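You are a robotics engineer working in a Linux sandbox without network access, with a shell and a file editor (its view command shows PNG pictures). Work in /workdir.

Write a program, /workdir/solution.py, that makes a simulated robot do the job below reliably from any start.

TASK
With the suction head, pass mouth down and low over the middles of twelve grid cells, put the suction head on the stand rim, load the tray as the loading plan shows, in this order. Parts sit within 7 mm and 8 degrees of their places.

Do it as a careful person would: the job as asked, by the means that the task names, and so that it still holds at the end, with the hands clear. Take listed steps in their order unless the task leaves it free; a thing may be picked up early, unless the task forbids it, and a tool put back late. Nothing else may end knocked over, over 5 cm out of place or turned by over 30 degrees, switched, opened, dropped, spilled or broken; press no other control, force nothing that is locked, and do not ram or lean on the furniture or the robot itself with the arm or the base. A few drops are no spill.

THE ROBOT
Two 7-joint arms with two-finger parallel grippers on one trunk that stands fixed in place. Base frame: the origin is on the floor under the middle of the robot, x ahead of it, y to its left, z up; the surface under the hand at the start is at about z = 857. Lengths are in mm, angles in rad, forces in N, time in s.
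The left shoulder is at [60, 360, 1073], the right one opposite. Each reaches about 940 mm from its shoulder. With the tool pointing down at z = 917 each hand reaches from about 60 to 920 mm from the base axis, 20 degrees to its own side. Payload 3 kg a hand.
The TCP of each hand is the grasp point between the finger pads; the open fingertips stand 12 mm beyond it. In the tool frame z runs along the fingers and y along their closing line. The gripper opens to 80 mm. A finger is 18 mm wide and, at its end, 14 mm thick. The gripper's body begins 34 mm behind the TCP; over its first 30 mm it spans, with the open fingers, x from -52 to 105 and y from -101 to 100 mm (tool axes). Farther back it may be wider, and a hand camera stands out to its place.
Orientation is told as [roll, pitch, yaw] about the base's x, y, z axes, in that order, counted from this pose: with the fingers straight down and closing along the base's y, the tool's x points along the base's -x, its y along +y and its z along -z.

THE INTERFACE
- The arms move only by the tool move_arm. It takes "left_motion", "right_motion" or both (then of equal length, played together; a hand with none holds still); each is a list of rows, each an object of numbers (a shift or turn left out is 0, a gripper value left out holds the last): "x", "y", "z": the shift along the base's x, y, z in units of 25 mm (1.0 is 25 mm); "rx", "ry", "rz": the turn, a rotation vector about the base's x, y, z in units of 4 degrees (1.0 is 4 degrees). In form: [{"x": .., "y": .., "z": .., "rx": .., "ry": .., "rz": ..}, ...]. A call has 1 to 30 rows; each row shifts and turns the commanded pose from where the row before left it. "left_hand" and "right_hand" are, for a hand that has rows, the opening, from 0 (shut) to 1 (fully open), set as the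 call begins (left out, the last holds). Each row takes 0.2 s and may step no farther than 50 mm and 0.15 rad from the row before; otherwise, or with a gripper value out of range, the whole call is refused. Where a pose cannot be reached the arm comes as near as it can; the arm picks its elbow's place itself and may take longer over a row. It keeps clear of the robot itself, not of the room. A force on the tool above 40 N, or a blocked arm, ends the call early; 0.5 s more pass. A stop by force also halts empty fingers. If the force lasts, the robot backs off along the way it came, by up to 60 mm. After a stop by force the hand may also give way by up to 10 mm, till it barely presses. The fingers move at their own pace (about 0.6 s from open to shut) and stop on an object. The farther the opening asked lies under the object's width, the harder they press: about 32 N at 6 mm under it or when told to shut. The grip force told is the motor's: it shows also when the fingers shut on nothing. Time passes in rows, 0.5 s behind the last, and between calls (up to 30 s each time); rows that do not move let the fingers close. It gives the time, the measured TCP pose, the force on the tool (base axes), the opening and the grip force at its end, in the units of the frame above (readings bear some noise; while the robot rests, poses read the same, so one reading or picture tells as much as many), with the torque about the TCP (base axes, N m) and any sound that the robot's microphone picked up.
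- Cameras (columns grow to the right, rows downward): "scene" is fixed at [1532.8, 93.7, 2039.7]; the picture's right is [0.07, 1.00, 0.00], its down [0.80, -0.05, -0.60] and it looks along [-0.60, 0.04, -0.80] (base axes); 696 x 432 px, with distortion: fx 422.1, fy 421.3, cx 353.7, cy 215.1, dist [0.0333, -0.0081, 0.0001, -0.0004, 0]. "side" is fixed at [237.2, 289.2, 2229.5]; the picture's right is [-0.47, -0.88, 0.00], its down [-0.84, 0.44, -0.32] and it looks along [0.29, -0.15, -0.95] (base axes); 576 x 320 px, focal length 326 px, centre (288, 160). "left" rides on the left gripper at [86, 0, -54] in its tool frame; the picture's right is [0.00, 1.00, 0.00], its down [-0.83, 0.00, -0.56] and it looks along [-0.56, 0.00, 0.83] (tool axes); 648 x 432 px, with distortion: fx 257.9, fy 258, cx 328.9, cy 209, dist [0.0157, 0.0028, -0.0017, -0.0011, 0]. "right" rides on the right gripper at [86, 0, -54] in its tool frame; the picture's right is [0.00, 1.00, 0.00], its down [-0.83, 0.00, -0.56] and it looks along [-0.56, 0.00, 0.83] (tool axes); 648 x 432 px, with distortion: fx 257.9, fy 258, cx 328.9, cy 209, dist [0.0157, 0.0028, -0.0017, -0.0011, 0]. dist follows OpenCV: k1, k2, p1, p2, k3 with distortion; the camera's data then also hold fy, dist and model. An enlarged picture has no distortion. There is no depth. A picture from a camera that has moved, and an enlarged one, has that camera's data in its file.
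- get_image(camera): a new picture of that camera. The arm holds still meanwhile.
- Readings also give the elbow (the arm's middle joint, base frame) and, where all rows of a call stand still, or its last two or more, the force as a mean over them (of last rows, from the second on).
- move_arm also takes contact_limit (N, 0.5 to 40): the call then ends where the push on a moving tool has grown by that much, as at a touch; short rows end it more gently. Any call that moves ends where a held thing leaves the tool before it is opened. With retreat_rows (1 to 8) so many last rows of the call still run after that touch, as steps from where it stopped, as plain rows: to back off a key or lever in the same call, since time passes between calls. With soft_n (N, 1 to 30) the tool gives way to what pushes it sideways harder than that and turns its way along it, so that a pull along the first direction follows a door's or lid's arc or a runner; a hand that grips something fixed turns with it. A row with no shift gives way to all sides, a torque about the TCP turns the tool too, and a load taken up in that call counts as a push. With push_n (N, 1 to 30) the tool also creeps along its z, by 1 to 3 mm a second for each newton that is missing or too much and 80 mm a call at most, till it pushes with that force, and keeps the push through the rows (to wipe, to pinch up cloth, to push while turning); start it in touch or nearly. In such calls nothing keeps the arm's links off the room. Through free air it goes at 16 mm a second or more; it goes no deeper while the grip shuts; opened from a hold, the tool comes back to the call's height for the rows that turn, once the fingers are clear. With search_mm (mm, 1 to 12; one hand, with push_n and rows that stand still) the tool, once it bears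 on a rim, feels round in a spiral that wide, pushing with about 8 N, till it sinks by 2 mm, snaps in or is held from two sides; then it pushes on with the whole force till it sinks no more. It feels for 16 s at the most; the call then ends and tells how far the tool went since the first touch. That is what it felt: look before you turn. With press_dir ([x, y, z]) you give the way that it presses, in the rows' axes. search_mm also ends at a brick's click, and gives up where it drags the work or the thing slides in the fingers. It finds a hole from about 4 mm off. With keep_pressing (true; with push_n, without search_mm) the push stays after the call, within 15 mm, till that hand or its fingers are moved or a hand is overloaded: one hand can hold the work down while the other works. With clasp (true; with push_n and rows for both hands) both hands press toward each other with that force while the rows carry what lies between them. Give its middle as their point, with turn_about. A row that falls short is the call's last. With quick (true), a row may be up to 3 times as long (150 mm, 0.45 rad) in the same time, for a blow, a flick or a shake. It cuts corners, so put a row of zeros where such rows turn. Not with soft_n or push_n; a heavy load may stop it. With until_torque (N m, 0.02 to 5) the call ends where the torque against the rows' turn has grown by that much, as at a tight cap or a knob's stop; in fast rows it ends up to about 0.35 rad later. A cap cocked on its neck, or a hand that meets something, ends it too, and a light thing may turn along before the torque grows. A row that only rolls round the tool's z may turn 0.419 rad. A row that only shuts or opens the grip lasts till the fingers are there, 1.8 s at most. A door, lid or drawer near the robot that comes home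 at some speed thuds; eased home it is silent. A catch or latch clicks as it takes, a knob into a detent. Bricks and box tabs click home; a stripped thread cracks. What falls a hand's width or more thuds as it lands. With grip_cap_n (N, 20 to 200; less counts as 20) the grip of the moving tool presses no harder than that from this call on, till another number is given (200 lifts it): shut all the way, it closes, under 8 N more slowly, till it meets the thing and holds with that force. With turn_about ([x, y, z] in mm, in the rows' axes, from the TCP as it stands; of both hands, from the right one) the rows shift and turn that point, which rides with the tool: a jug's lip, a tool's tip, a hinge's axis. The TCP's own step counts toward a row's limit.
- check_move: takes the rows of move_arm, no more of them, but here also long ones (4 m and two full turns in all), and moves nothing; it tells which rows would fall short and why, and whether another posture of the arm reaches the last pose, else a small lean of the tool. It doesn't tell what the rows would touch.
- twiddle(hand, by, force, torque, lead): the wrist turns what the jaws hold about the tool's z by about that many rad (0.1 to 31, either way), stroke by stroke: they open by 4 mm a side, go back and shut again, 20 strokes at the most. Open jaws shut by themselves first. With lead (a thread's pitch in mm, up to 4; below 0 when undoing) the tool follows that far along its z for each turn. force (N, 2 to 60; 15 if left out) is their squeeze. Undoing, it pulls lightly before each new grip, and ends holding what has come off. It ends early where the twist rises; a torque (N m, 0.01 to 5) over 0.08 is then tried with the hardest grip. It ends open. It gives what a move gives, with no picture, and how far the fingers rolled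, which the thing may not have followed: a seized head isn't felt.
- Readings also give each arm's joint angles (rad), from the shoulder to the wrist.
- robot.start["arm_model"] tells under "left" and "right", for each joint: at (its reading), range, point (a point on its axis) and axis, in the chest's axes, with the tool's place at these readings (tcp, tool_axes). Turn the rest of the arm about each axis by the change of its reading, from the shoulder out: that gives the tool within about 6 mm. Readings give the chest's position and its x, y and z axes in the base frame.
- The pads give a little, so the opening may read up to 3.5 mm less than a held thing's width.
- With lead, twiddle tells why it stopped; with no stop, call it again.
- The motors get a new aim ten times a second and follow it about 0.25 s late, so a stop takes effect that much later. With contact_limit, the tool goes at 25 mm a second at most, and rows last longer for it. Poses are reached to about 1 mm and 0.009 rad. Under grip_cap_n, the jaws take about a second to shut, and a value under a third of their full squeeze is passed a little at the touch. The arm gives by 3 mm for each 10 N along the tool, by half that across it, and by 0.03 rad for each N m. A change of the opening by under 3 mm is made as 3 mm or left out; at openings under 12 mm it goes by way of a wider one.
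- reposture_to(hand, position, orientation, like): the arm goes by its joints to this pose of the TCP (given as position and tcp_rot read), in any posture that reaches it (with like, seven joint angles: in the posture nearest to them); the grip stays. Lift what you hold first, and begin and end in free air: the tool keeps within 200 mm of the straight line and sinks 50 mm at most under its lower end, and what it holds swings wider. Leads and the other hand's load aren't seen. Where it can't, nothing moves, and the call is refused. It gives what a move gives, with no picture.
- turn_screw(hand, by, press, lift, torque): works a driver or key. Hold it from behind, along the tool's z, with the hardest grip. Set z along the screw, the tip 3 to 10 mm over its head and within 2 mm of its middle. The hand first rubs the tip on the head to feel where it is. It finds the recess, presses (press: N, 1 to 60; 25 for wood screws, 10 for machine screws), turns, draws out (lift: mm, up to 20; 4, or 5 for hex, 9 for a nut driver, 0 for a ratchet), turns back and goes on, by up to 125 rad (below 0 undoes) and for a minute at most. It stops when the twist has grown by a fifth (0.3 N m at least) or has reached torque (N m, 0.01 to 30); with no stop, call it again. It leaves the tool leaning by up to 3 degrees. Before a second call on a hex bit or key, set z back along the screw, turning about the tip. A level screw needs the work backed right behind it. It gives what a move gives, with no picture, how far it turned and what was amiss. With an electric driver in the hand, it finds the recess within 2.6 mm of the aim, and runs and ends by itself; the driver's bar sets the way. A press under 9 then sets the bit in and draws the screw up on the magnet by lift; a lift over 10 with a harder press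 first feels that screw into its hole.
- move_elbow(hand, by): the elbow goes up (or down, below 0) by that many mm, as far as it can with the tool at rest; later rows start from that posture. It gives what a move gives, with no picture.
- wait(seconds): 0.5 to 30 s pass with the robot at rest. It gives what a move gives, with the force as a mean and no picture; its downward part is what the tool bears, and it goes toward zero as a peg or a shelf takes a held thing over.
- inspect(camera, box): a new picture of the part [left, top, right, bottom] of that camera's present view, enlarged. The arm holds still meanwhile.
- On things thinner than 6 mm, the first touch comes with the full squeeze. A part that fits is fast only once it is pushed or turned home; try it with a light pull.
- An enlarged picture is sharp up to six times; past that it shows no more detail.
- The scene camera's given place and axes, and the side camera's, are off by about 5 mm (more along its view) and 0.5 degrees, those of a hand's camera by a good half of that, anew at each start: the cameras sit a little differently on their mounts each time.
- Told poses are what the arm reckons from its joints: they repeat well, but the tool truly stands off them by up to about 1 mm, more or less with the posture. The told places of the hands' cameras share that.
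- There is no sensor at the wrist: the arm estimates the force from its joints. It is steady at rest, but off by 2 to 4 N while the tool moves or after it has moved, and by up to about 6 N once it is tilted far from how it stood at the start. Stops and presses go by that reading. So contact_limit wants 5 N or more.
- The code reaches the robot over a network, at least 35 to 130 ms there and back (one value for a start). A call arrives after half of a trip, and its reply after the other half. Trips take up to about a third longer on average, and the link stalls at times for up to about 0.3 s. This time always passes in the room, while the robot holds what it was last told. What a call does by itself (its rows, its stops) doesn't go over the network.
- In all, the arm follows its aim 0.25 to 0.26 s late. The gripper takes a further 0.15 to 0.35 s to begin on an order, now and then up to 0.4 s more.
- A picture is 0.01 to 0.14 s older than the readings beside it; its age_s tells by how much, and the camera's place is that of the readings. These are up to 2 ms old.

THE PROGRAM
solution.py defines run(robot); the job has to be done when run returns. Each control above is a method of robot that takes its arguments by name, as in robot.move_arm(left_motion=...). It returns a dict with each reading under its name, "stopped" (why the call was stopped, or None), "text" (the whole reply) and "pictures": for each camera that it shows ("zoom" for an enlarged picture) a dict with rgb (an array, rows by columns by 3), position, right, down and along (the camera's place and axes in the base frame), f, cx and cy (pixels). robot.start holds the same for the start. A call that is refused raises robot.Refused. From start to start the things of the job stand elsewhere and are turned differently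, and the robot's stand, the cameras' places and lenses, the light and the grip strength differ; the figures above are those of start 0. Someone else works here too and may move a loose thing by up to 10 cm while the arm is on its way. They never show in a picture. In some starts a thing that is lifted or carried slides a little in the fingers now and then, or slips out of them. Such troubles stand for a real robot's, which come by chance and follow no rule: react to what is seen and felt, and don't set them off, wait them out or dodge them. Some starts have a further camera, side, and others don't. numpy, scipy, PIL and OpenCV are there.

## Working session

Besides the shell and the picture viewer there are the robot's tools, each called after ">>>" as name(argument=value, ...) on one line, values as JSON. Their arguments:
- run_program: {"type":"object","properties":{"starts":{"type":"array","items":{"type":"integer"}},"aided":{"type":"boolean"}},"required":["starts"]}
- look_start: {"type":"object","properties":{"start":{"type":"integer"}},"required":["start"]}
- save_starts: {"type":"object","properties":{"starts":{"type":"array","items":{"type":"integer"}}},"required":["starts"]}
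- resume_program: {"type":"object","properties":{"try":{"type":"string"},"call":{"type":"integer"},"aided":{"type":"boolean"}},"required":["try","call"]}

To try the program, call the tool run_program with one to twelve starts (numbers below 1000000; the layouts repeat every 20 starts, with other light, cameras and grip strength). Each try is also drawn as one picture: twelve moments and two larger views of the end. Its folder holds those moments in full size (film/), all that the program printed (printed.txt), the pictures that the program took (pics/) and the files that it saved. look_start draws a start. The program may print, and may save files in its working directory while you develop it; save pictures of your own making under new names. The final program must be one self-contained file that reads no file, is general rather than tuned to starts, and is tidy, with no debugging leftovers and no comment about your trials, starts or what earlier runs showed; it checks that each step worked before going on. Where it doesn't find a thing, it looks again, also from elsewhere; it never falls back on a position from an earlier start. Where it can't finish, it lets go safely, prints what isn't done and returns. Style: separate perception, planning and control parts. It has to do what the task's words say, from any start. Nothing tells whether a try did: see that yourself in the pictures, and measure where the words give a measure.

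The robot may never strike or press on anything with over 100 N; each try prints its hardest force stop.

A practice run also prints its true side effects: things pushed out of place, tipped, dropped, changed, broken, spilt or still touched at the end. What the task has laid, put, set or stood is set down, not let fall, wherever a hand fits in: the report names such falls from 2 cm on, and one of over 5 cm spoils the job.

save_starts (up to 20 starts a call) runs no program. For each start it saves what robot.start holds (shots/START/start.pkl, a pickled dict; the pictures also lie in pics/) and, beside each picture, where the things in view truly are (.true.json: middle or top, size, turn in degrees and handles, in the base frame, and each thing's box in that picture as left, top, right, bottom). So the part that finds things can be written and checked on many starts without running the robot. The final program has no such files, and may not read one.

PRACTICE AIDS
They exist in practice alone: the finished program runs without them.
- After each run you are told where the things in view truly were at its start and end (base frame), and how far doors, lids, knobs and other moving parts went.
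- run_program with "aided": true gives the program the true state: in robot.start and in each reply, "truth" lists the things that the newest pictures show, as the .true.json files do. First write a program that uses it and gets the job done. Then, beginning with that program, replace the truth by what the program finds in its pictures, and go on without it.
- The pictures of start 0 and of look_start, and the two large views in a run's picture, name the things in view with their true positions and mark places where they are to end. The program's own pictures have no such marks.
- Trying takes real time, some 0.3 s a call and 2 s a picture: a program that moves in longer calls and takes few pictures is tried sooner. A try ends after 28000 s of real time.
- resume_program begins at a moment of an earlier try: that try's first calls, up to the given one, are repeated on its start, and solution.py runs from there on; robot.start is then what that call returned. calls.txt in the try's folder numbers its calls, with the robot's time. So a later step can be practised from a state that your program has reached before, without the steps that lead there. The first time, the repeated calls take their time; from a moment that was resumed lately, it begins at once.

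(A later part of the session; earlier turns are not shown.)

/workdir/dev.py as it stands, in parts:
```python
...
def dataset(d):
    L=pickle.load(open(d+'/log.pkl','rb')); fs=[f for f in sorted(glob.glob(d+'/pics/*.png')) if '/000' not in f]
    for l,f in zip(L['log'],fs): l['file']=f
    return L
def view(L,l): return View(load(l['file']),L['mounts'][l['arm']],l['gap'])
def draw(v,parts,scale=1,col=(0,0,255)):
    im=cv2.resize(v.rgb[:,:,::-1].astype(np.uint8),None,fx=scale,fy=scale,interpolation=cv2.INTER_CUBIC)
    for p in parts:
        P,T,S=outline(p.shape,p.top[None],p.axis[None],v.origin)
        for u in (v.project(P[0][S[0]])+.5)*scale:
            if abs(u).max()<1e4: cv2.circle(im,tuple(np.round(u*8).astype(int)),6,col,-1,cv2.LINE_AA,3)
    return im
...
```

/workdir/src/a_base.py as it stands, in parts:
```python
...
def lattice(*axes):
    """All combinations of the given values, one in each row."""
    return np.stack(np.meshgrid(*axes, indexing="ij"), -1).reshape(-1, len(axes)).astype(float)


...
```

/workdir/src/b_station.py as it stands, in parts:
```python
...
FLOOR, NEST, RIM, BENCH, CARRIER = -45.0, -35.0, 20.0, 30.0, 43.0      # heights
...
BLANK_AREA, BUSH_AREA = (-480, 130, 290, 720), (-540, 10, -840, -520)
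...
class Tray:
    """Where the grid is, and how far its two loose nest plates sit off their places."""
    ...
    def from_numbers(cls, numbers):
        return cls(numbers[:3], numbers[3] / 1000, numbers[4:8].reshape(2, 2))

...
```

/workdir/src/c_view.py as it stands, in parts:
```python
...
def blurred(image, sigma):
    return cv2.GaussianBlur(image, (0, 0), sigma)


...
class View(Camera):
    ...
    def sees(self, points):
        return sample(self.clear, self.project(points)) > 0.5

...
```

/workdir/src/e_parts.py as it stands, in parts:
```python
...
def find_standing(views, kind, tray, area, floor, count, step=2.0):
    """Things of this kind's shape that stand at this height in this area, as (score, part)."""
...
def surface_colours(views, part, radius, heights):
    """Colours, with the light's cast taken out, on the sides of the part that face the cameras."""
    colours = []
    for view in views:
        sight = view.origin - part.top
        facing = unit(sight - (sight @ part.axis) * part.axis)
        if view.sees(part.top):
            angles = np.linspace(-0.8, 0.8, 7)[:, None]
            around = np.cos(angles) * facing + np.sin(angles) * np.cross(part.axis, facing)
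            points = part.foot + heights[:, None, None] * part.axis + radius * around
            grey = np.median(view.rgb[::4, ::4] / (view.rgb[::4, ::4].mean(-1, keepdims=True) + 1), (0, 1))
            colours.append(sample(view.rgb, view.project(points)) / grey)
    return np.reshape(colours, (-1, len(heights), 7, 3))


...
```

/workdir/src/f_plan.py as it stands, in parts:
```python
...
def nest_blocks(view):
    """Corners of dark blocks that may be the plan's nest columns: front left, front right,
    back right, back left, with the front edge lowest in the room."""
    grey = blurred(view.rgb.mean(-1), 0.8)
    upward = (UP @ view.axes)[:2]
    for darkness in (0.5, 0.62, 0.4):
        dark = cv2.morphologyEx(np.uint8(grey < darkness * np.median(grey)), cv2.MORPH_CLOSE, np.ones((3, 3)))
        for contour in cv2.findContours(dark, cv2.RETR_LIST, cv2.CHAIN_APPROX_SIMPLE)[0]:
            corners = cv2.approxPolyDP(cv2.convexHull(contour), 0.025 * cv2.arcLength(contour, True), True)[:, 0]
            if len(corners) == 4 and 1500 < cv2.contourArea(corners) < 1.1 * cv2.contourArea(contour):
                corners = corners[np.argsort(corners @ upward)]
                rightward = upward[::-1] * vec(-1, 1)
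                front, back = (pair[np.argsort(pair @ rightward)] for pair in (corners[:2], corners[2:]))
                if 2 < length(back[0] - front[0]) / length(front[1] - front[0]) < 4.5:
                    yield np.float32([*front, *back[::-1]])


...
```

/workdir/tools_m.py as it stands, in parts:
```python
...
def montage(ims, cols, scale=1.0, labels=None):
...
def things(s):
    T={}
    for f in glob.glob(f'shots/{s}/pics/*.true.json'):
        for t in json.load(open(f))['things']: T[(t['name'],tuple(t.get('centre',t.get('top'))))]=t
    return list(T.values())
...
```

```bash
cd /workdir; cat src/g_motion.py src/i_arm.py; cat dev.py survey_body.py
```

```text
# =============================================================================
# Planning: reach, clearance and paths
# =============================================================================

SWINGS = np.arange(-0.3, 4.65, 0.1)     # turns of the hand from straight out that the wrist allows
BLOCKED = 1e4
TIPS = lattice((-9, 9), (0, 14), (12, -5))
HAND = np.r_[lattice((-22, 0, 22), np.linspace(-101, 101, 9), (-35,), (3,)),
             lattice((-30, 30), np.linspace(-101, 101, 7), (-52, -100), (4,)),
             lattice((-52,), (-18, 18), (-47, -80), (3,)),                  # bracket
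             lattice((68, 105), (-18, 18), (-38, -72), (3,)),               # camera
             [(0, 0, -130, 55), (0, 0, -207, 62)]]                          # x, y, z, radius


class Limb:
    """The reach and bulk of one arm, with its elbow up."""
    UPPER, FORE, FORE_BEND, HUB, OFFSET = 326.6, 392.8, 0.212, 207.0, 88.0

    def __init__(self, side, shoulder):
        self.side, self.shoulder = side, shoulder

    def azimuth(self, points, swings):
        return bearing(points - self.shoulder) + self.side * swings

    def swing(self, pose):
        return self.side * (pose.azimuth - bearing(pose.point - self.shoulder))

    def posture(self, points, axes, gap):
        """The strain of the posture (0 at ease, 1 at a joint's limit) and balls round the arm."""
        along = axes[..., 2]
        hub = points - self.HUB * along
        out = level(bearing(hub - self.shoulder))
        across = np.cross(UP, out)
        wrist = hub + self.OFFSET * unit(np.cross(across, along))
        span = length(wrist - self.shoulder)
        corner = np.arccos(np.clip((span ** 2 + self.FORE ** 2 - self.UPPER ** 2) / (2 * span * self.FORE), -1, 1))
        drop = corner - np.arcsin((wrist[..., 2] - self.shoulder[2]) / span)
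        bend = np.arctan2(-along[..., 2], dot(along, out)) - drop - self.FORE_BEND
        strain = np.max([(span - 660) / 57.5, (370 - span) / 100, (-0.15 - bend) / 0.33, 0 * span], 0)
        to_elbow = np.sin(drop)[..., None] * UP - np.cos(drop)[..., None] * out
        forearm = [wrist + 45 * across, wrist - 45 * across, wrist + 110 * to_elbow, wrist + 220 * to_elbow]
        tips = np.concatenate([(TIPS + vec(0, gap / 2, 0)) * vec(1, side, 1) for side in (1, -1)])
        hand = points[..., None, :] + np.r_[tips, HAND[:, :3]] @ np.swapaxes(axes, -1, -2)
        radii = np.r_[np.zeros(len(tips)), HAND[:, 3], 58, 58, 70, 65]
        return strain, np.concatenate([hand, np.stack(forearm, -2)], -2), radii


def ground(local, margin=0.0):
    """The height of the station under points of the tray's frame, at its highest nearby."""
    height = np.where(inside(local, WELL_AREA, margin), 8.0, RIM)
    height[inside(local, GRID_AREA, margin)] = 0
    height[~inside(local, (-335, 400, -315, 315), margin)] = BENCH
    return height


def clearance(tray, parts, balls, radii):
    """The least distances of each set of balls from loose things, from furniture and from the ground."""
    local = tray.local(balls)
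    over_ground = (local[..., 2] - radii - ground(local)).min(-1)
    from_furniture = from_parts = np.full(over_ground.shape, 99.0)
    for box in FURNITURE:
        outside = np.maximum(box[0::2] - local, local - box[1::2])
        from_furniture = np.minimum(from_furniture, (length(np.maximum(outside, 0)) - radii - 1).min(-1))
    for part in parts:
        off = balls - part.middle
        height = off @ part.axis
        radial = np.sqrt(np.maximum(dot(off, off) - height ** 2, 0)) - part.shape.radius - 2
        distance = np.hypot(np.maximum(radial, 0), np.maximum(abs(height) - part.shape.height / 2, 0))
        from_parts = np.minimum(from_parts, (distance - radii - 0.5).min(-1))
    return from_parts, from_furniture, over_ground


def pose_costs(limb, tray, parts, points, azimuths, tilts, gap):
    """What it costs to hold the hand at each of these poses; BLOCKED where it cannot be."""
    axes = tool_axes(azimuths, tilts)
    points = np.broadcast_to(points, axes.shape[:-1])
    strain, balls, radii = limb.posture(points, axes, gap)
    swing = limb.side * (azimuths - bearing(points - limb.shoulder))
    cost = 2 * strain ** 2 + 0.4 * abs(swing) ** 0.8
    blocked = (strain > 1) | (swing < SWINGS[0] - 0.1) | (swing > SWINGS[-1] + 0.1)
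    if tray is not None:
        from_parts, from_furniture, over_ground = clearance(tray, parts, balls, radii)
        cost += 4 * np.exp(-abs(from_parts) / 4) + 6 * np.exp(-abs(from_furniture) / 15)
        blocked |= (from_parts < 0) | (from_furniture < 0) | (over_ground < 0)
    return np.where(blocked, BLOCKED, cost)


def cheapest_path(costs, start, goal):
    """The cheapest chain of neighbouring entries of a table, as rows of indices."""
    index = np.arange(costs.size).reshape(costs.shape)
    pairs = [(index[:-1], index[1:], 1), (index[:, :-1], index[:, 1:], 1),
             (index[:-1, :-1], index[1:, 1:], 1.4), (index[:-1, 1:], index[1:, :-1], 1.4)]
    a, b = (np.concatenate([pair[k].ravel() for pair in pairs]) for k in (0, 1))
    steps = np.concatenate([np.full(pair[0].size, pair[2]) for pair in pairs])
    graph = sparse.csr_matrix((steps * (costs.flat[a] + costs.flat[b]), (a, b)), (costs.size,) * 2)
    _, towards = dijkstra(graph, directed=False, indices=index[goal], return_predecessors=True)
    chain = [index[start]]
    while chain[-1] != index[goal]:
        chain.append(towards[chain[-1]])
    return np.c_[np.unravel_index(chain, costs.shape)]


def smoothed(values, sigma):
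    """Rounds the corners of a sequence and keeps its ends."""
    pad = int(4 * sigma) + 1
    padded = np.pad(np.asarray(values, float), ((pad, pad), (0, 0)), "reflect", reflect_type="odd")
    return ndimage.gaussian_filter1d(padded, sigma, axis=0)[pad:-pad]


def interpolate(at, knots, values):
    return np.stack([np.interp(at, knots, column) for column in np.transpose(values)], -1)


def evenly(corners, step):
    """Rows at even steps along a chain of rows whose first three entries are a point."""
    corners = np.array(corners)
    way = np.r_[0, np.cumsum(length(np.diff(corners[:, :3], axis=0)) + 1)]
    return interpolate(np.linspace(0, way[-1], int(way[-1] / step) + 2), way, corners)


def steer(limb, tray, parts, track, start, goal, gap):
    """Turns the hand along a track of (x, y, z, tilt) so that it stays in reach and clear.
    Gives rows of (x, y, z, tilt, azimuth), or None."""
    azimuths = limb.azimuth(track[:, None, :3], SWINGS)
    costs = pose_costs(limb, tray, parts, track[:, None, :3], azimuths, track[:, 3:], gap)
    ends = [(row, int(abs(SWINGS - limb.swing(pose)).argmin())) for row, pose in ((0, start), (len(track) - 1, goal))]
    costs[ends[0]] = costs[ends[1]] = 0
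    chain = cheapest_path(costs + 2, *ends)
    if costs[tuple(chain.T)].max() >= BLOCKED:
        return None
    path = np.c_[track[chain[:, 0]], azimuths[tuple(chain.T)]]
    path = np.r_[[np.r_[track[0], start.azimuth]], path[1:-1], [np.r_[track[-1], goal.azimuth]]]
    return smoothed(path, 0.8)


def plan_travel(limb, tray, parts, start, goal, gap):
    """A path for the empty hand: up, across and down."""
    base = tray.centre[2] if tray else min(start.point[2], goal.point[2]) - 140
    for rise in (140, 200, 300, 400):
        z = max(base + rise, min(start.point[2], goal.point[2]))
        if length((start.point - goal.point)[:2]) < 110 and rise == 140:
            z = max(base + 115, min(start.point[2], goal.point[2]))
        corners = [np.r_[pose.point[:2], max(pose.point[2], z) if lifted else pose.point[2], pose.tilt]
                   for pose, lifted in ((start, False), (start, True), (goal, True), (goal, False))]
        path = steer(limb, tray, parts, evenly(corners, 20), start, goal, gap)
        if path is not None:
            return path
    raise Trouble("no clear way for the hand")


def plan_views(limb, tray, parts, eye, tilts=(0.55, 0.4, 0.7, 0.2), swing=0.0):
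    """Poses, the best first, that put the camera at the eye, about this far swung."""
    swings, tilt = lattice(SWINGS, tilts).T
    azimuths = limb.azimuth(eye, swings)
    points = eye - tool_axes(azimuths, tilt) @ CAMERA_POINT
    costs = pose_costs(limb, tray, parts, points, azimuths, tilt, FULL_GAP)
    costs += 3 * abs(tilt - tilts[0]) + abs(swings - swing)
    return [Pose(points[k], azimuths[k], tilt[k]) for k in np.argsort(costs) if costs[k] < BLOCKED]

# =============================================================================
# Control: one arm
# =============================================================================

class Dropped(Trouble):
    """The held thing has left the fingers."""


class Arm:
    ROW_TURN = 0.12

    def __init__(self, robot, name):
        self.robot, self.name = robot, name
        start = robot.start
        shoulder = start["chest position"] + start["arm_model"][name]["point"][0] @ np.array(start["chest axes"])
        self.limb = Limb(1 if name == "left" else -1, shoulder)
        self.mount = np.zeros(6)
        self.tray = None             # where this arm's own readings put the tray
        self.held = None             # the held part, in the tool frame
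        self.bias = np.zeros(3)      # from the told tool point to the one in the camera's data
        self.note(start, self.limb.side * np.pi)

    def note(self, reading, azimuth):
        self.reading = reading
        self.gap = reading[f"{self.name}_finger_gap"]
        axes = Rotation.from_euler("xyz", reading[f"{self.name}_tcp_rot"]).as_matrix() * vec(-1, 1, -1)
        self.set_pose(reading[f"{self.name}_position"] + self.bias, axes, azimuth)

    def set_pose(self, point, axes, near_azimuth):
        turned = bearing(np.cross(UP, axes[:, 1])) - near_azimuth
        azimuth = near_azimuth + (turned + np.pi) % (2 * np.pi) - np.pi
        self.axes = axes
        self.pose = Pose(point, azimuth, np.arctan2(axes[:, 2] @ level(azimuth), -axes[2, 2]))

    def view_of(self, picture):
        view = View(picture, self.mount, self.gap)
        self.bias = self.bias + view.tool_point - self.pose.point
        self.set_pose(view.tool_point, view.tool_axes, self.pose.azimuth)
        return view

    def look(self):
        return self.view_of(self.robot.get_image(camera=self.name)["pictures"][self.name])

    def look_closer(self, view, points):
        """An enlarged picture of the part of the view that shows these points."""
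        pixels = view.project(points)
        size = vec(*view.rgb.shape[1::-1])
        half = size * np.clip(((np.ptp(pixels, axis=0) + 16) / size).max(), 1 / 6, 1) / 2
        middle = np.clip((pixels.min(0) + pixels.max(0)) / 2, half, size - half)
        box = [int(edge) for edge in np.r_[middle - half, middle + half]]
        return self.view_of(self.robot.inspect(camera=self.name, box=box)["pictures"]["zoom"])

    def send(self, rows, azimuth, **options):
        """Plays rows; tells whether they ran to their end."""
        reply = self.robot.move_arm(**{f"{self.name}_motion": rows}, **options)
        self.note(reply, azimuth)
        if self.held and ("left the tool" in str(reply["stopped"]) or self.gap < self.held.shape.grip_width - 7):
            raise Dropped(f"the {self.held.kind} slipped out")
        return not reply["stopped"]

    def follow(self, path, step=45.0, **options):
        """Follows rows of (x, y, z, tilt, azimuth) at step mm a row, easing in and out."""
        path = np.r_[[np.r_[self.pose.point, self.pose.tilt, self.pose.azimuth]], path]
        moves = np.diff(path, axis=0)
        way = np.r_[0, np.cumsum(np.maximum(length(moves[:, :3]) / step, length(moves[:, 3:]) / self.ROW_TURN) + 1e-6)]
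        cuts = np.linspace(0, way[-1], int(way[-1] / 22) + 2)
        for begin, end in zip(cuts, cuts[1:]):
            count = int(end - begin) + 3
            pace = np.minimum(np.minimum(np.arange(count), np.arange(count)[::-1]) * 0.4 + 0.3, 1)
            stations = interpolate(begin + (end - begin) * np.cumsum(pace) / pace.sum(), way, path)
            points = np.r_[[self.pose.point], stations[:, :3]]
            axes = np.r_[[self.axes], tool_axes(stations[:, 4], stations[:, 3])]
            turns = Rotation.from_matrix(axes[1:] @ np.swapaxes(axes[:-1], 1, 2)).as_rotvec(degrees=True)
            rows = [dict(zip(("x", "y", "z", "rx", "ry", "rz"), row))
                    for row in np.c_[np.diff(points, axis=0) / 25, turns / 4].tolist()]
            if not self.send(rows + [{}] * (2 if end == cuts[-1] else 0), stations[:, 4].mean(), **options):
                return False
            if length(self.pose.point - points[-1]) > 12:
                return False
        return True

    def go(self, pose, step=45.0, **options):
        return self.follow([np.r_[pose.point, pose.tilt, pose.azimuth]], step, **options)

    def run_path(self, path, step=45.0):
        """Follows a path through free air, and makes sure of getting to its end."""
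        if not self.follow(path, step):
            raise Trouble(f"the {self.name} arm was held up on its way")
        if length(self.pose.point - path[-1, :3]) > 2.5:
            self.follow(path[-1:], step)

    def open_to(self, gap):
        self.held = None
        self.send([{}] * 4, self.pose.azimuth, **{f"{self.name}_hand": float(min(gap / FULL_GAP, 1))})

    def shut(self):
        self.send([{}] * 6, self.pose.azimuth, **{f"{self.name}_hand": 0.0})

import glob,pickle,time,sys,json
for f in sorted(glob.glob('src/[a-h]_*.py')): exec(compile(open(f).read(),f,'exec'))
from tools_m import load,montage
import tools_m
np.set_printoptions(precision=1,suppress=True,linewidth=200)
def dataset(d):
    L=pickle.load(open(d+'/log.pkl','rb')); fs=[f for f in sorted(glob.glob(d+'/pics/*.png')) if '/000' not in f]
    for l,f in zip(L['log'],fs): l['file']=f
    return L
def view(L,l): return View(load(l['file']),L['mounts'][l['arm']],l['gap'])
def draw(v,parts,scale=1,col=(0,0,255)):
    im=cv2.resize(v.rgb[:,:,::-1].astype(np.uint8),None,fx=scale,fy=scale,interpolation=cv2.INTER_CUBIC)
    for p in parts:
        P,T,S=outline(p.shape,p.top[None],p.axis[None],v.origin)
        for u in (v.project(P[0][S[0]])+.5)*scale:
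            if abs(u).max()<1e4: cv2.circle(im,tuple(np.round(u*8).astype(int)),6,col,-1,cv2.LINE_AA,3)
    return im
def crop(v,p,half=45,scale=4,marks=True):
    im=draw(v,[p] if marks else [],scale); u=((v.project(p.middle)+.5)*scale)
    return cv2.getRectSubPix(im,(2*half*scale,)*2,tuple(u))
import pickle
def run(robot):
    log=[]
    class Rec:
        start=robot.start
        def __getattr__(s,n):
            f=getattr(robot,n)
            def g(**k):
                r=f(**k); s.last=r; return r
            return g
    rb=Rec()
    arms={n:Arm(rb,n) for n in ('left','right')}
    def keep(tag,a,v=None):
        r=rb.last; p=list(r['pictures'].values())[0]
        log.append(dict(tag=tag,arm=a.name,gap=a.gap,mount=a.mount.copy(),truth=r.get('truth'),q=a.reading[a.name+'_joint angles'],elbow=a.reading[a.name+'_elbow'],pose=np.r_[a.pose.point,a.pose.tilt,a.pose.azimuth],t=a.reading['time_s']))
    first={}
    for n,a in arms.items():
        a.mount=rough_mount(View(robot.start['pictures'][n],a.mount,a.gap))
        first[n]=a.view_of(robot.start['pictures'][n])
    tray=find_tray(list(first.values()))
    def travel(a,g): a.run_path(plan_travel(a.limb,tray,[],a.pose,g,a.gap))
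    def see(a,eye,tag,**k):
        P=plan_views(a.limb,tray,[],tray.world(vec(*eye)),**k)
        if not P: print('no view',tag,eye); return None
        travel(a,P[0]); v=a.look(); keep(tag,a); return v
    def park(a):
        p=a.limb.shoulder+vec(370,a.limb.side*230,110); travel(a,Pose(p,a.limb.azimuth(p,2.2),0.3))
    park(arms['left'])
    for n in ('right','left'):
        a=arms[n]; V=[]
        for eye,sw in (((-170,-65,330),3.0),((-130,-130,260),1.3),((-80,-60,230),0.0)):
            e=tray.world(vec(*eye)); o=(e-a.limb.shoulder)*[1,1,0]; e=e-unit(o)*max(0,length(o)-(870-75*sw))
            V.append(see(a,tray.local(e),'cal',swing=sw))
        a.mount,a.tray=calibrate([v for v in V if v],a.mount,tray); pass
        if n=='right':
            for eye in ((-40,-270,300),(-200,-330,300)): see(a,eye,'head')
            for eye in ((-380,-600,330),(-300,-740,330),(-160,-620,330)): see(a,eye,'bush')
            park(a)
        else:
            for eye in ((-60,330,350),(-60,500,350),(-270,600,350),(-300,380,350)): see(a,eye,'blank')
            b=tray.world(PLAN_BOARD); e=tray.world(vec(-130,470,400))
            for tilt in (1.2,):
                az=bearing(b-e); p=e-tool_axes(az,tilt+.3)@CAMERA_POINT
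                p=tray.world(vec(-130,450,320)); az=a.limb.azimuth(p,3.14); az=bearing(b-p)+np.pi
                travel(a,Pose(p,az,-0.7)); v=a.look(); keep('plan',a)
                a.look_closer(v,b+lattice((-60,60),(-200,200),(-130,170))); keep('planzoom',a)
    pickle.dump(dict(log=log,trays={n:a.tray.numbers for n,a in arms.items()},mounts={n:a.mount for n,a in arms.items()}),open('log.pkl','wb'))
    print('t',a.reading['time_s'])
```

```bash
cd /workdir; cat t12.py; echo ------; cat t14.py; echo -----; cat tools_m.py; ls runs; ls runs/012_start4 runs/012_start4/pics; cat mon.py
```

```text
exec(open('dev.py').read())
for d in sorted(glob.glob('runs/01[23]*')):
    L=dataset(d); s=int(d.split('start')[1])%20; T=tools_m.things(s); print(d)
    for tag,kind,area,fl,n,arm in (('blank','aluminium blank',BLANK_AREA,BENCH+1,12,'left'),('bush','bush',BUSH_AREA,BENCH+1,7,'right'),('head','suction head',HEAD_AREA,RIM,2,'right')):
        V=[view(L,l) for l in L['log'] if l['tag']==tag or (tag=='head' and l['tag']=='cal' and l['arm']=='right')]; tray=Tray.from_numbers(L['trays'][arm]); t=time.time()
        F=find_standing(V,kind,tray,area,fl,n); o=[]
        for sc,p in F:
            tt=min([t for t in T if 'centre' in t],key=lambda t:length(t['centre']-p.middle)); e=p.middle-tt['centre']
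            c=yellowness(V,p) if tag=='blank' else redness(V,p) if tag=='bush' else 0
            o.append(f"{sc:.2f}/{c:.2f}"+(f" {tt['name'][:2]}{np.round(e).astype(int)}{np.degrees(p.lean):.0f}|{tt['tilt']}" if length(e)<15 else f" X z{p.top[2]:.0f}"))
        print(' ',round(time.time()-t),'s',', '.join(o).replace('  ',' '))
------
exec(open('dev.py').read())
ims=[]
for d in sorted(glob.glob('runs/01[23]*')):
    L=dataset(d); v=[view(L,l) for l in L['log'] if l['tag']=='planzoom'][0]
    p=read_plan(v); print(d,len(list(nest_blocks(v))),p and ' '.join(f'{c[0]}{c[1]}{k[:2]}' for c,k in p.items()))
    im=v.rgb[:,:,::-1].astype(np.uint8).copy()
    for c in nest_blocks(v): cv2.polylines(im,[c.astype(int)],False,(0,0,255),1)
    im[v.clear<.5]//=2
    ims.append(im)
cv2.imwrite('v/a.png',montage(ims,4,.6))
L=dataset('runs/012_start4'); tray=Tray.from_numbers(L['trays']['right'])
V=[view(L,l) for l in L['log'] if l['tag'] in('cal','head') and l['arm']=='right'][1:4]
t=time.time(); F=find_lying(V,'suction head',tray,(-150,150,-320,-20),3,3); print(time.time()-t,[(round(s,2),p.middle,p.axis.round(2).tolist()) for s,p in F])
cv2.imwrite('v/b.png',montage([crop(v,F[0][1],55,4) for v in V],3))
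-----
import cv2, numpy as np, pickle, json, glob
def montage(ims, cols, scale=1.0, labels=None):
    ims=[cv2.resize(i,None,fx=scale,fy=scale,interpolation=cv2.INTER_AREA if scale<1 else cv2.INTER_CUBIC) if scale!=1 else i.copy() for i in ims]
    h=max(i.shape[0] for i in ims); w=max(i.shape[1] for i in ims)
    rows=(len(ims)+cols-1)//cols
    out=np.zeros((rows*h,cols*w,3),np.uint8)
    for k,i in enumerate(ims):
        if i.ndim==2: i=cv2.cvtColor(i,cv2.COLOR_GRAY2BGR)
        if labels: cv2.putText(i,str(labels[k]),(4,16),0,0.55,(0,0,255),2)
        out[k//cols*h:k//cols*h+i.shape[0],k%cols*w:k%cols*w+i.shape[1]]=i
    return out
def load(f):
    p=json.load(open(f[:-4]+'.json'))
    for k in ('position','right','down','along','dist'):
        if k in p: p[k]=np.array(p[k],float)
    p['rgb']=cv2.imread(f)[:,:,::-1].copy()
    return p
def proj(p,X):
    d=np.asarray(X,float)-p['position']
    z=d@p['along']; x=d@p['right']/z; y=d@p['down']/z
    if 'dist' in p:
        k1,k2,p1,p2,k3=p['dist']; r2=x*x+y*y; s=1+k1*r2+k2*r2*r2
        x,y=x*s+2*p1*x*y+p2*(r2+2*x*x), y*s+p1*(r2+2*y*y)+2*p2*x*y
    return np.stack([p['cx']+p['f']*x,p['cy']+p.get('fy',p['f'])*y],-1)
def rect(p,cx,cy,z,hx,hy,s):
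    xs=cx+hx-np.arange(int(2*hx*s))/s; ys=cy+hy-np.arange(int(2*hy*s))/s
    X=np.stack(np.broadcast_arrays(xs[:,None],ys[None,:],z),-1)
    uv=proj(p,X).astype(np.float32)
    return cv2.remap(p['rgb'][:,:,::-1],uv[...,0],uv[...,1],cv2.INTER_CUBIC)
def things(s):
    T={}
    for f in glob.glob(f'shots/{s}/pics/*.true.json'):
        for t in json.load(open(f))['things']: T[(t['name'],tuple(t.get('centre',t.get('top'))))]=t
    return list(T.values())
def gridy(s): return [t for t in things(s) if 'grid' in t['name']][0]['centre'][1]
002_start0
003_start0
004_start0
005_start0
006_start0
007_start0
008_start0
009_start1
009_start2
009_start3
009_start5
009_start6
009_start7
010_start1
011_start10
011_start11
011_start2
011_start3
011_start5
011_start7
011_start8
011_start9
012_start4
013_start23
013_start26
013_start27
013_start30
013_start33
013_start38
013_start39
runs/012_start4:
calls.txt
film
film.png
log.pkl
pics
printed.txt
solution.py

runs/012_start4/pics:
000_left.json
000_left.png
000_right.json
000_right.png
000_scene.json
000_scene.png
000_side.json
000_side.png
004_right.json
004_right.png
007_right.json
007_right.png
010_right.json
010_right.png
012_right.json
012_right.png
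015_right.json
015_right.png
018_right.json
018_right.png
020_right.json
020_right.png
023_right.json
023_right.png
027_left.json
027_left.png
030_left.json
030_left.png
032_left.json
032_left.png
035_left.json
035_left.png
037_left.json
037_left.png
039_left.json
039_left.png
042_left.json
042_left.png
046_left.json
046_left.png
047_zoom.json
047_zoom.png
import sys
from tools_m import *
d=sorted(glob.glob('runs/*'))[-1] if sys.argv[1]=='last' else glob.glob('runs/'+sys.argv[1]+'*')[0]
fs=sorted(glob.glob(d+'/pics/*.png')); fs=[f for f in fs if '/000' not in f]
a=int(sys.argv[2]) if len(sys.argv)>2 else 0; n=int(sys.argv[3]) if len(sys.argv)>3 else 9
cols=int(sys.argv[4]) if len(sys.argv)>4 else 3; sc=float(sys.argv[5]) if len(sys.argv)>5 else 1
print(d,len(fs)); fs=fs[a:a+n]
cv2.imwrite('v/a.png',montage([cv2.imread(f) for f in fs],cols,sc,[f.split('/')[-1][:-4] for f in fs]))
```

```bash
cd /workdir; python - <<'E'
exec(open('dev.py').read())
ims=[]
for d in sorted(glob.glob('runs/01[23]*')):
    L=dataset(d); v=[view(L,l) for l in L['log'] if l['tag']=='planzoom'][0]
    ims.append(v.rgb[:,:,::-1].astype(np.uint8))
cv2.imwrite('v/a.png',montage(ims[:4],2,1))
E
```

```text
(no output)
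```

View /workdir/v/a.png

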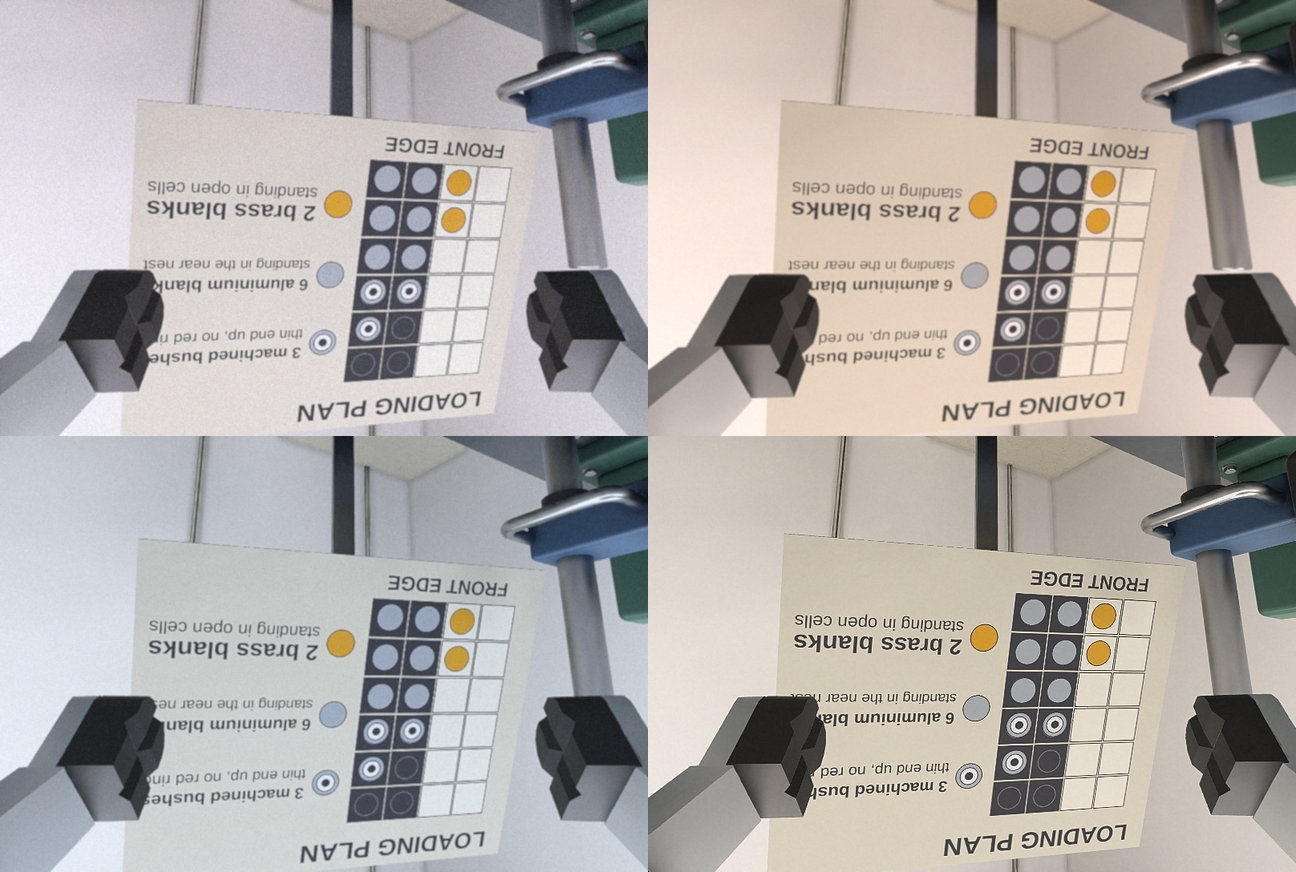

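```bash
cd /workdir; python - <<'E'
s=open('src/f_plan.py').read()
s=s.replace('''    for darkness in (0.5, 0.62, 0.4):
        dark = cv2.morphologyEx(np.uint8(grey < darkness * np.median(grey)), cv2.MORPH_CLOSE, np.ones((3, 3)))
''','''    for darkness, line_width in lattice((0.55, 0.45, 0.65), (5, 7, 3)):
        dark = np.uint8(grey < darkness * np.median(grey))
        for operation in (cv2.MORPH_CLOSE, cv2.MORPH_OPEN):
            dark = cv2.morphologyEx(dark, operation, np.ones((int(line_width),) * 2))
''')
open('src/f_plan.py','w').write(s)
E
head -8 t14.py > t15.py; python t15.py; python t12.py
```

```text
runs/012_start4 2 01br 02al 03al 11br 12al 13al 22al 23al 32bu 33bu 43bu
runs/013_start23 2 01br 02al 03al 11br 12al 13al 22al 23al 32bu 33bu 43bu
runs/013_start26 3 01br 02al 03al 11br 12al 13al 22al 23al 32bu 33bu 43bu
runs/013_start27 3 01br 02al 03al 11br 12al 13al 22al 23al 32bu 33bu 43bu
runs/013_start30 2 01br 02al 03al 11br 12al 13al 22al 23al 32bu 33bu 43bu
runs/013_start33 1 None
runs/013_start38 2 01br 02al 03al 11br 12al 13al 22al 23al 32bu 33bu 43bu
runs/013_start39 3 01br 02al 03al 11br 12al 13al 22al 23al 32bu 33bu 43bu
runs/012_start4
  3 s 0.62/0.29 br[ 0 -1 -1]0|0, 0.61/0.01 al[ 0 -1 -1]0|0, 0.58/0.27 br[ 1 -2 -1]1|0, 0.54/-0.04 al[ 0 -1 -1]0|0, 0.47/0.00 al[ 1 -1 -1]1|0, 0.47/-0.03 al[ 1 -2 -1]0|0, 0.47/0.00 al[ 0 -1 -2]1|0, 0.40/-0.02 al[7 2 1]12|0, 0.19/0.07 X z932, 0.13/0.01 X z931, 0.05/nan X z932, 0.03/-0.00 X z931
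numpy/_core/fromnumeric.py:3860: RuntimeWarning: Mean of empty slice.
  return _methods._mean(a, axis=axis, dtype=dtype,
numpy/_core/_methods.py:144: RuntimeWarning: invalid value encountered in scalar divide
  ret = ret.dtype.type(ret / rcount)
Traceback (most recent call last):
  File "/workdir/t12.py", line 9, in <module>
    c=yellowness(V,p) if tag=='blank' else redness(V,p) if tag=='bush' else 0
                                           ~~~~~~~^^^^^
  File "src/e_parts.py", line 172, in redness
    return np.median((red - green) / (red + green + 10), -1).max()
           ~~~~~~~~~~~~~~~~~~~~~~~~~~~~~~~~~~~~~~~~~~~~~~~~~~~~~^^
ValueError: zero-size array to reduction operation maximum which has no identity
```

```bash
cd /workdir; python - <<'E'
exec(open('dev.py').read())
L=dataset('runs/013_start33'); v=[view(L,l) for l in L['log'] if l['tag']=='planzoom'][0]
im=v.rgb[:,:,::-1].astype(np.uint8).copy()
for c in nest_blocks(v): cv2.polylines(im,[c.astype(int)],False,(0,0,255),1); print(c)
grey = blurred(v.rgb.mean(-1), 0.8)
d=np.uint8(grey<.55*np.median(grey))*255
cv2.imwrite('v/a.png',montage([im,d],2,1))
E
```

```text
[[419. 170.]
 [369. 167.]
 [342. 387.]
 [409. 383.]]
```

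View /workdir/v/a.png

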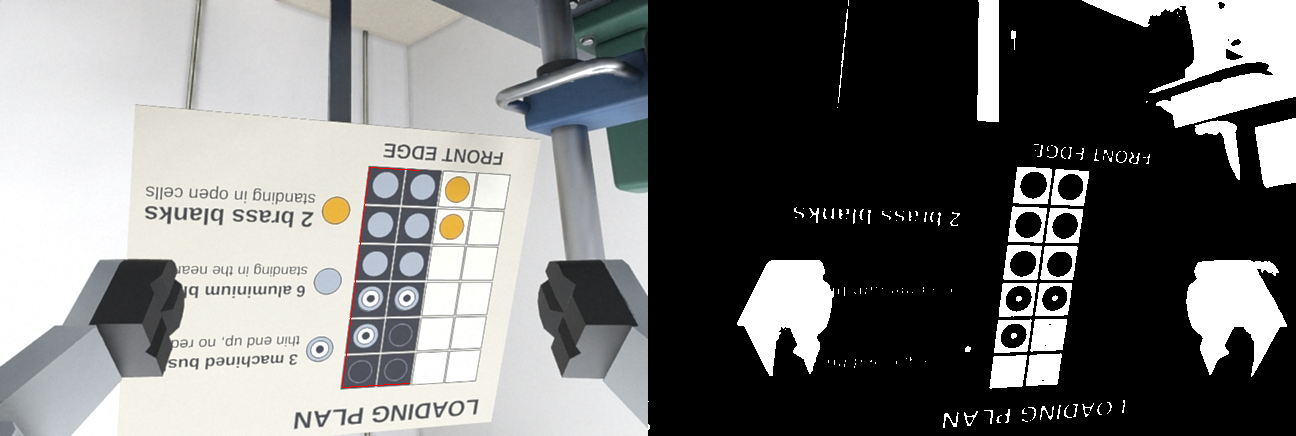

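```bash
cd /workdir; python - <<'E'
s=open('src/f_plan.py').read()
s=s.replace('''        dark = np.uint8(grey < darkness * np.median(grey))
        for operation in (cv2.MORPH_CLOSE, cv2.MORPH_OPEN):
            dark = cv2.morphologyEx(dark, operation, np.ones((int(line_width),) * 2))
''','''        dark = np.uint8(grey < darkness * np.median(grey))
        dark = cv2.morphologyEx(dark, cv2.MORPH_CLOSE, np.ones((int(line_width),) * 2))
''')
open('src/f_plan.py','w').write(s)
s=open('src/e_parts.py').read()
s=s.replace("        if view.sees(part.top):\n            angles","        if view.sees(np.array([part.top, part.foot])).any():\n            angles")
open('src/e_parts.py','w').write(s)
E
python t15.py; python t12.py 2>&1 | cut -c1-420
```

```text
runs/012_start4 7 01br 11br 32bu 33bu 43bu
runs/013_start23 7 01br 11br 32bu 33bu 43bu
runs/013_start26 7 01br 02al 03al 11br 12al 13al 22al 23al 32bu 33bu 43bu
runs/013_start27 8 01br 02al 03al 11br 12al 13al 22al 23al 32bu 33bu 43bu
runs/013_start30 6 01br 11br 32bu 33bu 42al 43bu 52al 53al
runs/013_start33 6 01br 02al 03al 11br 12al 13al 22al 23al 32bu 33bu 43bu
runs/013_start38 8 01br 02al 03al 11br 12al 13al 22al 23al 32bu 33bu 43bu
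runs/013_start39 7 01br 02al 03al 11br 12al 13al 22al 23al 32bu 33bu 43bu
runs/012_start4
  3 s 0.62/0.29 br[ 0 -1 -1]0|0, 0.61/-0.02 al[ 0 -1 -1]0|0, 0.58/0.26 br[ 1 -2 -1]1|0, 0.54/-0.04 al[ 0 -1 -1]0|0, 0.47/-0.01 al[ 1 -1 -1]1|0, 0.47/-0.03 al[ 1 -2 -1]0|0, 0.47/-0.00 al[ 0 -1 -2]1|0, 0.40/-0.02 al[7 2 1]12|0, 0.19/0.07 X z932, 0.13/0.00 X z931, 0.05/-0.03 X z932, 0.03/-0.00 X z931
  2 s 0.53/0.53 X z928, 0.51/0.02 ma[-1 1 -3]1|0, 0.48/0.02 ma[-1 2 -3]0|0, 0.45/0.02 ma[-1 1 -3]0|0, 0.20/0.18 X z932, 0.00/0.22 X z927
  3 s 0.08/0.00 X z919
runs/013_start23
  3 s 0.62/0.28 br[-1 0 -1]1|0, 0.61/-0.01 al[-1 0 -1]0|0, 0.61/0.32 br[-1 0 -1]0|0, 0.52/-0.02 al[ 0 0 -1]0|0, 0.50/-0.03 al[-1 0 -1]1|0, 0.50/-0.01 al[-1 -1 -2]10|11, 0.44/-0.02 al[-1 0 -1]0|0, 0.44/-0.02 al[-1 0 -2]1|0, 0.38/0.00 X z934, 0.32/0.08 X z933, 0.09/-0.12 X z935, 0.04/-0.15 X z925
  2 s 0.51/0.03 ma[-1 2 -1]1|0, 0.51/0.02 ma[ 0 2 -2]0|0, 0.49/0.45 X z929, 0.48/0.02 ma[ 0 2 -1]0|0, 0.16/0.02 X z934, 0.14/0.03 X z934, 0.10/0.00 X z935
  3 s 0.47/0.00 su[0 1 1]2|0, 0.21/0.00 X z922
runs/013_start26
  3 s 0.65/0.30 br[ 1 1 -1]1|0, 0.63/0.29 br[ 1 0 -1]0|0, 0.51/-0.03 al[ 1 2 -1]3|0, 0.48/-0.03 al[ 1 1 -1]0|0, 0.46/-0.03 al[ 0 1 -1]0|0, 0.45/-0.04 al[ 0 0 -1]0|0, 0.44/0.02 al[ 1  1 -11]3|0, 0.41/-0.03 al[ 0 1 -1]1|0, 0.17/0.01 X z937, 0.10/0.07 X z930, 0.09/0.00 X z930, 0.09/-0.14 X z935
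  2 s 0.53/0.50 X z929, 0.52/0.01 ma[ 1 -1 -2]0|0, 0.50/0.02 ma[ 1 -1 -2]0|0, 0.49/0.02 ma[ 0 -1 -2]1|0, 0.21/0.01 X z924, 0.18/0.02 X z930, 0.17/-0.00 X z929
  3 s 0.53/0.00 su[ 1 -1 -1]1|0, 0.03/0.00 X z921
runs/013_start27
  4 s 0.63/0.26 br[-2 0 -2]1|0, 0.61/0.32 br[-1 1 -2]0|0, 0.57/0.02 al[-3 -9 -7]11|8, 0.55/-0.02 al[-1 1 -2]0|0, 0.52/-0.02 al[-1 1 -2]1|0, 0.51/-0.05 al[ 0 1 -2]0|0, 0.50/-0.03 al[ 0 0 -2]0|0, 0.47/0.00 X z932, 0.44/-0.02 al[-1 1 -2]0|0, 0.14/-0.15 X z927, 0.06/-0.16 X z927
  2 s 0.51/0.20 X z929, 0.49/0.02 ma[ 1 1 -2]0|0, 0.48/0.02 ma[ 1 1 -2]0|0, 0.46/0.02 ma[ 2 2 -1]0|0, 0.19/0.02 X z935, 0.16/-0.00 X z931
  3 s 0.51/0.00 su[1 0 0]2|0, 0.04/0.00 X z917
runs/013_start30
  3 s 0.62/0.30 br[-1 -1 -2]0|0, 0.60/0.31 br[-1 -1 -1]1|0, 0.54/-0.04 al[-1 0 -1]9|9, 0.53/-0.02 al[-1 -1 -1]8|8, 0.52/-0.06 al[ 0 0 -2]0|0, 0.51/-0.03 al[ 0 -1 -2]1|0, 0.51/-0.04 al[ 0 0 -1]0|0, 0.50/-0.03 al[ 0 -1 -2]0|0, 0.48/-0.01 X z930, 0.17/0.00 X z928, 0.12/-0.00 X z931
  2 s 0.54/0.02 ma[-1 0 -1]1|0, 0.54/0.02 ma[-1 0 -1]1|0, 0.52/0.51 X z930, 0.51/0.01 ma[-1 0 -1]0|0, 0.00/0.20 X z929, 0.00/0.00 X z931
  2 s 0.54/0.00 su[-1 0 2]2|0, 0.08/0.00 X z922
runs/013_start33
  3 s 0.67/0.28 br[ 1 -1 -1]1|0, 0.66/0.25 br[ 1 -1 -2]0|0, 0.60/0.01 al[ 0 -2 -9]2|0, 0.51/-0.03 al[ 1 -1 -1]1|0, 0.50/-0.01 al[ 1 -1 -1]0|0, 0.48/0.00 X z932, 0.48/-0.04 al[ 1 -1 -1]1|0, 0.46/0.02 al[ 6 -5 -4]11|0, 0.45/-0.02 al[ 0 0 -2]11|11, 0.10/-0.13 X z931, 0.10/-0.01 X z934, 0.03/-0.16 X z931
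  2 s 0.52/0.02 ma[-1 0 -3]1|0, 0.49/0.55 X z929, 0.47/0.02 ma[-1 0 -3]1|0, 0.47/0.02 ma[ 0 -1 -2]1|0, 0.20/0.02 X z930, 0.07/0.00 X z930
  2 s 0.49/0.00 su[-2 -1 0]2|0, 0.07/0.00 X z922
runs/013_start38
  3 s 0.66/0.28 br[ 0 -1 -1]0|0, 0.58/0.29 br[-1 0 -1]1|0, 0.57/-0.03 al[ 0 -1 -1]0|0, 0.53/-0.03 al[-1 -1 -1]0|0, 0.45/-0.02 al[ 0 0 -1]9|10, 0.40/-0.02 al[ 0 4 -3]9|0, 0.37/-0.04 al[ 0 -1 -1]1|0, 0.33/-0.03 al[-1 0 -1]1|0, 0.31/-0.01 X z935, 0.12/-0.01 X z933, 0.11/-0.03 X z929, 0.10/-0.10 X z928
  2 s 0.51/0.02 ma[-1 2 -2]1|0, 0.51/0.17 X z929, 0.46/0.02 ma[ 0 1 -2]0|0, 0.43/0.02 ma[-2 3 -2]6|0, 0.13/0.02 X z931, 0.12/0.01 X z931, 0.09/0.01 X z934
  3 s 0.43/0.00 su[ 0 -1 0]2|0, 0.02/0.00 X z916
runs/013_start39
  3 s 0.67/0.28 br[-1 0 -2]1|0, 0.65/0.28 br[ 0 0 -1]0|0, 0.64/-0.03 al[-1 1 -1]0|0, 0.63/-0.02 al[ 0 1 -1]1|0, 0.57/-0.02 al[-1 0 -1]0|0, 0.53/-0.00 al[0 0 0]10|10, 0.51/-0.03 al[-1 1 -1]0|0, 0.45/0.00 X z932, 0.45/-0.03 al[-1 1 -1]1|0, 0.15/-0.14 X z925, 0.11/-0.13 X z927, 0.06/-0.17 X z929
  3 s 0.56/0.02 ma[ 2 1 -1]0|0, 0.55/0.02 ma[ 1 1 -2]1|0, 0.52/0.02 ma[ 2 1 -1]0|0, 0.51/0.54 X z930, 0.19/0.02 X z928, 0.14/0.00 X z927
  4 s 0.52/0.00 su[ 1 0 -1]1|0, 0.03/0.00 X z917
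```

```bash
cd /workdir; python - <<'E'
exec(open('dev.py').read())
for d in ['runs/013_start30','runs/012_start4']:
  L=dataset(d); v=[view(L,l) for l in L['log'] if l['tag']=='planzoom'][0]
  for c in nest_blocks(v): print(c.ravel())
ims=[]
for d in ['runs/013_start23','runs/013_start33']:
    L=dataset(d); s=int(d.split('start')[1])%20; T=tools_m.things(s)
    V=[view(L,l) for l in L['log'] if l['tag']=='blank']; tray=Tray.from_numbers(L['trays']['left'])
    F=find_standing(V,'aluminium blank',tray,BLANK_AREA,BENCH+1,12)
    print([(round(s,2),p.top.round().tolist()) for s,p in F]); print([(t['name'],t['centre'],t['tilt']) for t in T if 'blank' in t['name']])
    ims+=[draw(v,[p for s,p in F if s>.3]) for v in V[1:]]
cv2.imwrite('v/a.png',montage(ims,3,1))
E
```

```text
[436. 168. 366. 165. 339. 386. 407. 380.]
[436. 168. 366. 165. 339. 386. 407. 380.]
[437. 169. 366. 166. 339. 385. 406. 381.]
[437. 169. 366. 166. 339. 385. 406. 381.]
[437. 168. 366. 164. 338. 386. 407. 381.]
[437. 168. 366. 164. 338. 386. 407. 381.]
[441. 164. 371. 161. 345. 380. 412. 374.]
[441. 164. 371. 161. 345. 380. 412. 374.]
[441. 165. 371. 162. 345. 379. 411. 375.]
[441. 165. 371. 162. 345. 379. 411. 375.]
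[442. 164. 370. 162. 345. 381. 412. 375.]
[442. 164. 370. 162. 345. 381. 412. 375.]
[442. 164. 370. 162. 345. 381. 412. 375.]
[(np.float64(0.62), [804.0, 636.0, 929.0]), (np.float64(0.61), [753.0, 387.0, 929.0]), (np.float64(0.61), [710.0, 653.0, 929.0]), (np.float64(0.52), [827.0, 450.0, 929.0]), (np.float64(0.5), [593.0, 593.0, 929.0]), (np.float64(0.5), [539.0, 452.0, 931.0]), (np.float64(0.44), [824.0, 562.0, 929.0]), (np.float64(0.44), [897.0, 484.0, 928.0]), (np.float64(0.38), [774.0, 761.0, 934.0]), (np.float64(0.32), [895.0, 684.0, 933.0]), (np.float64(0.09), [588.0, 496.0, 935.0]), (np.float64(0.04), [624.0, 475.0, 925.0])]
[('aluminium blank', [594.0, 594.0, 900.0], 0), ('aluminium blank', [827.0, 450.0, 900.0], 0), ('aluminium blank', [534.0, 454.0, 903.0], 11), ('aluminium blank', [898.0, 484.0, 900.0], 0), ('aluminium blank', [825.0, 562.0, 900.0], 0), ('aluminium blank', [754.0, 387.0, 900.0], 0), ('brass blank', [711.0, 653.0, 900.0], 0), ('brass blank', [805.0, 636.0, 900.0], 0)]
[(np.float64(0.67), [667.0, 548.0, 929.0]), (np.float64(0.66), [851.0, 393.0, 928.0]), (np.float64(0.6), [498.0, 362.0, 924.0]), (np.float64(0.51), [780.0, 588.0, 929.0]), (np.float64(0.5), [493.0, 510.0, 932.0]), (np.float64(0.48), [776.0, 712.0, 932.0]), (np.float64(0.48), [848.0, 504.0, 929.0]), (np.float64(0.46), [585.0, 562.0, 926.0]), (np.float64(0.45), [533.0, 421.0, 931.0]), (np.float64(0.1), [588.0, 442.0, 931.0]), (np.float64(0.1), [740.0, 599.0, 934.0]), (np.float64(0.03), [626.0, 426.0, 931.0])]
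[('aluminium blank', [532.0, 416.0, 903.0], 11), ('aluminium blank', [498.0, 363.0, 903.0], 0), ('aluminium blank', [779.0, 589.0, 900.0], 0), ('aluminium blank', [492.0, 511.0, 903.0], 0), ('aluminium blank', [847.0, 505.0, 900.0], 0), ('aluminium blank', [584.0, 563.0, 900.0], 0), ('brass blank', [666.0, 549.0, 900.0], 0), ('brass blank', [850.0, 394.0, 900.0], 0)]
```

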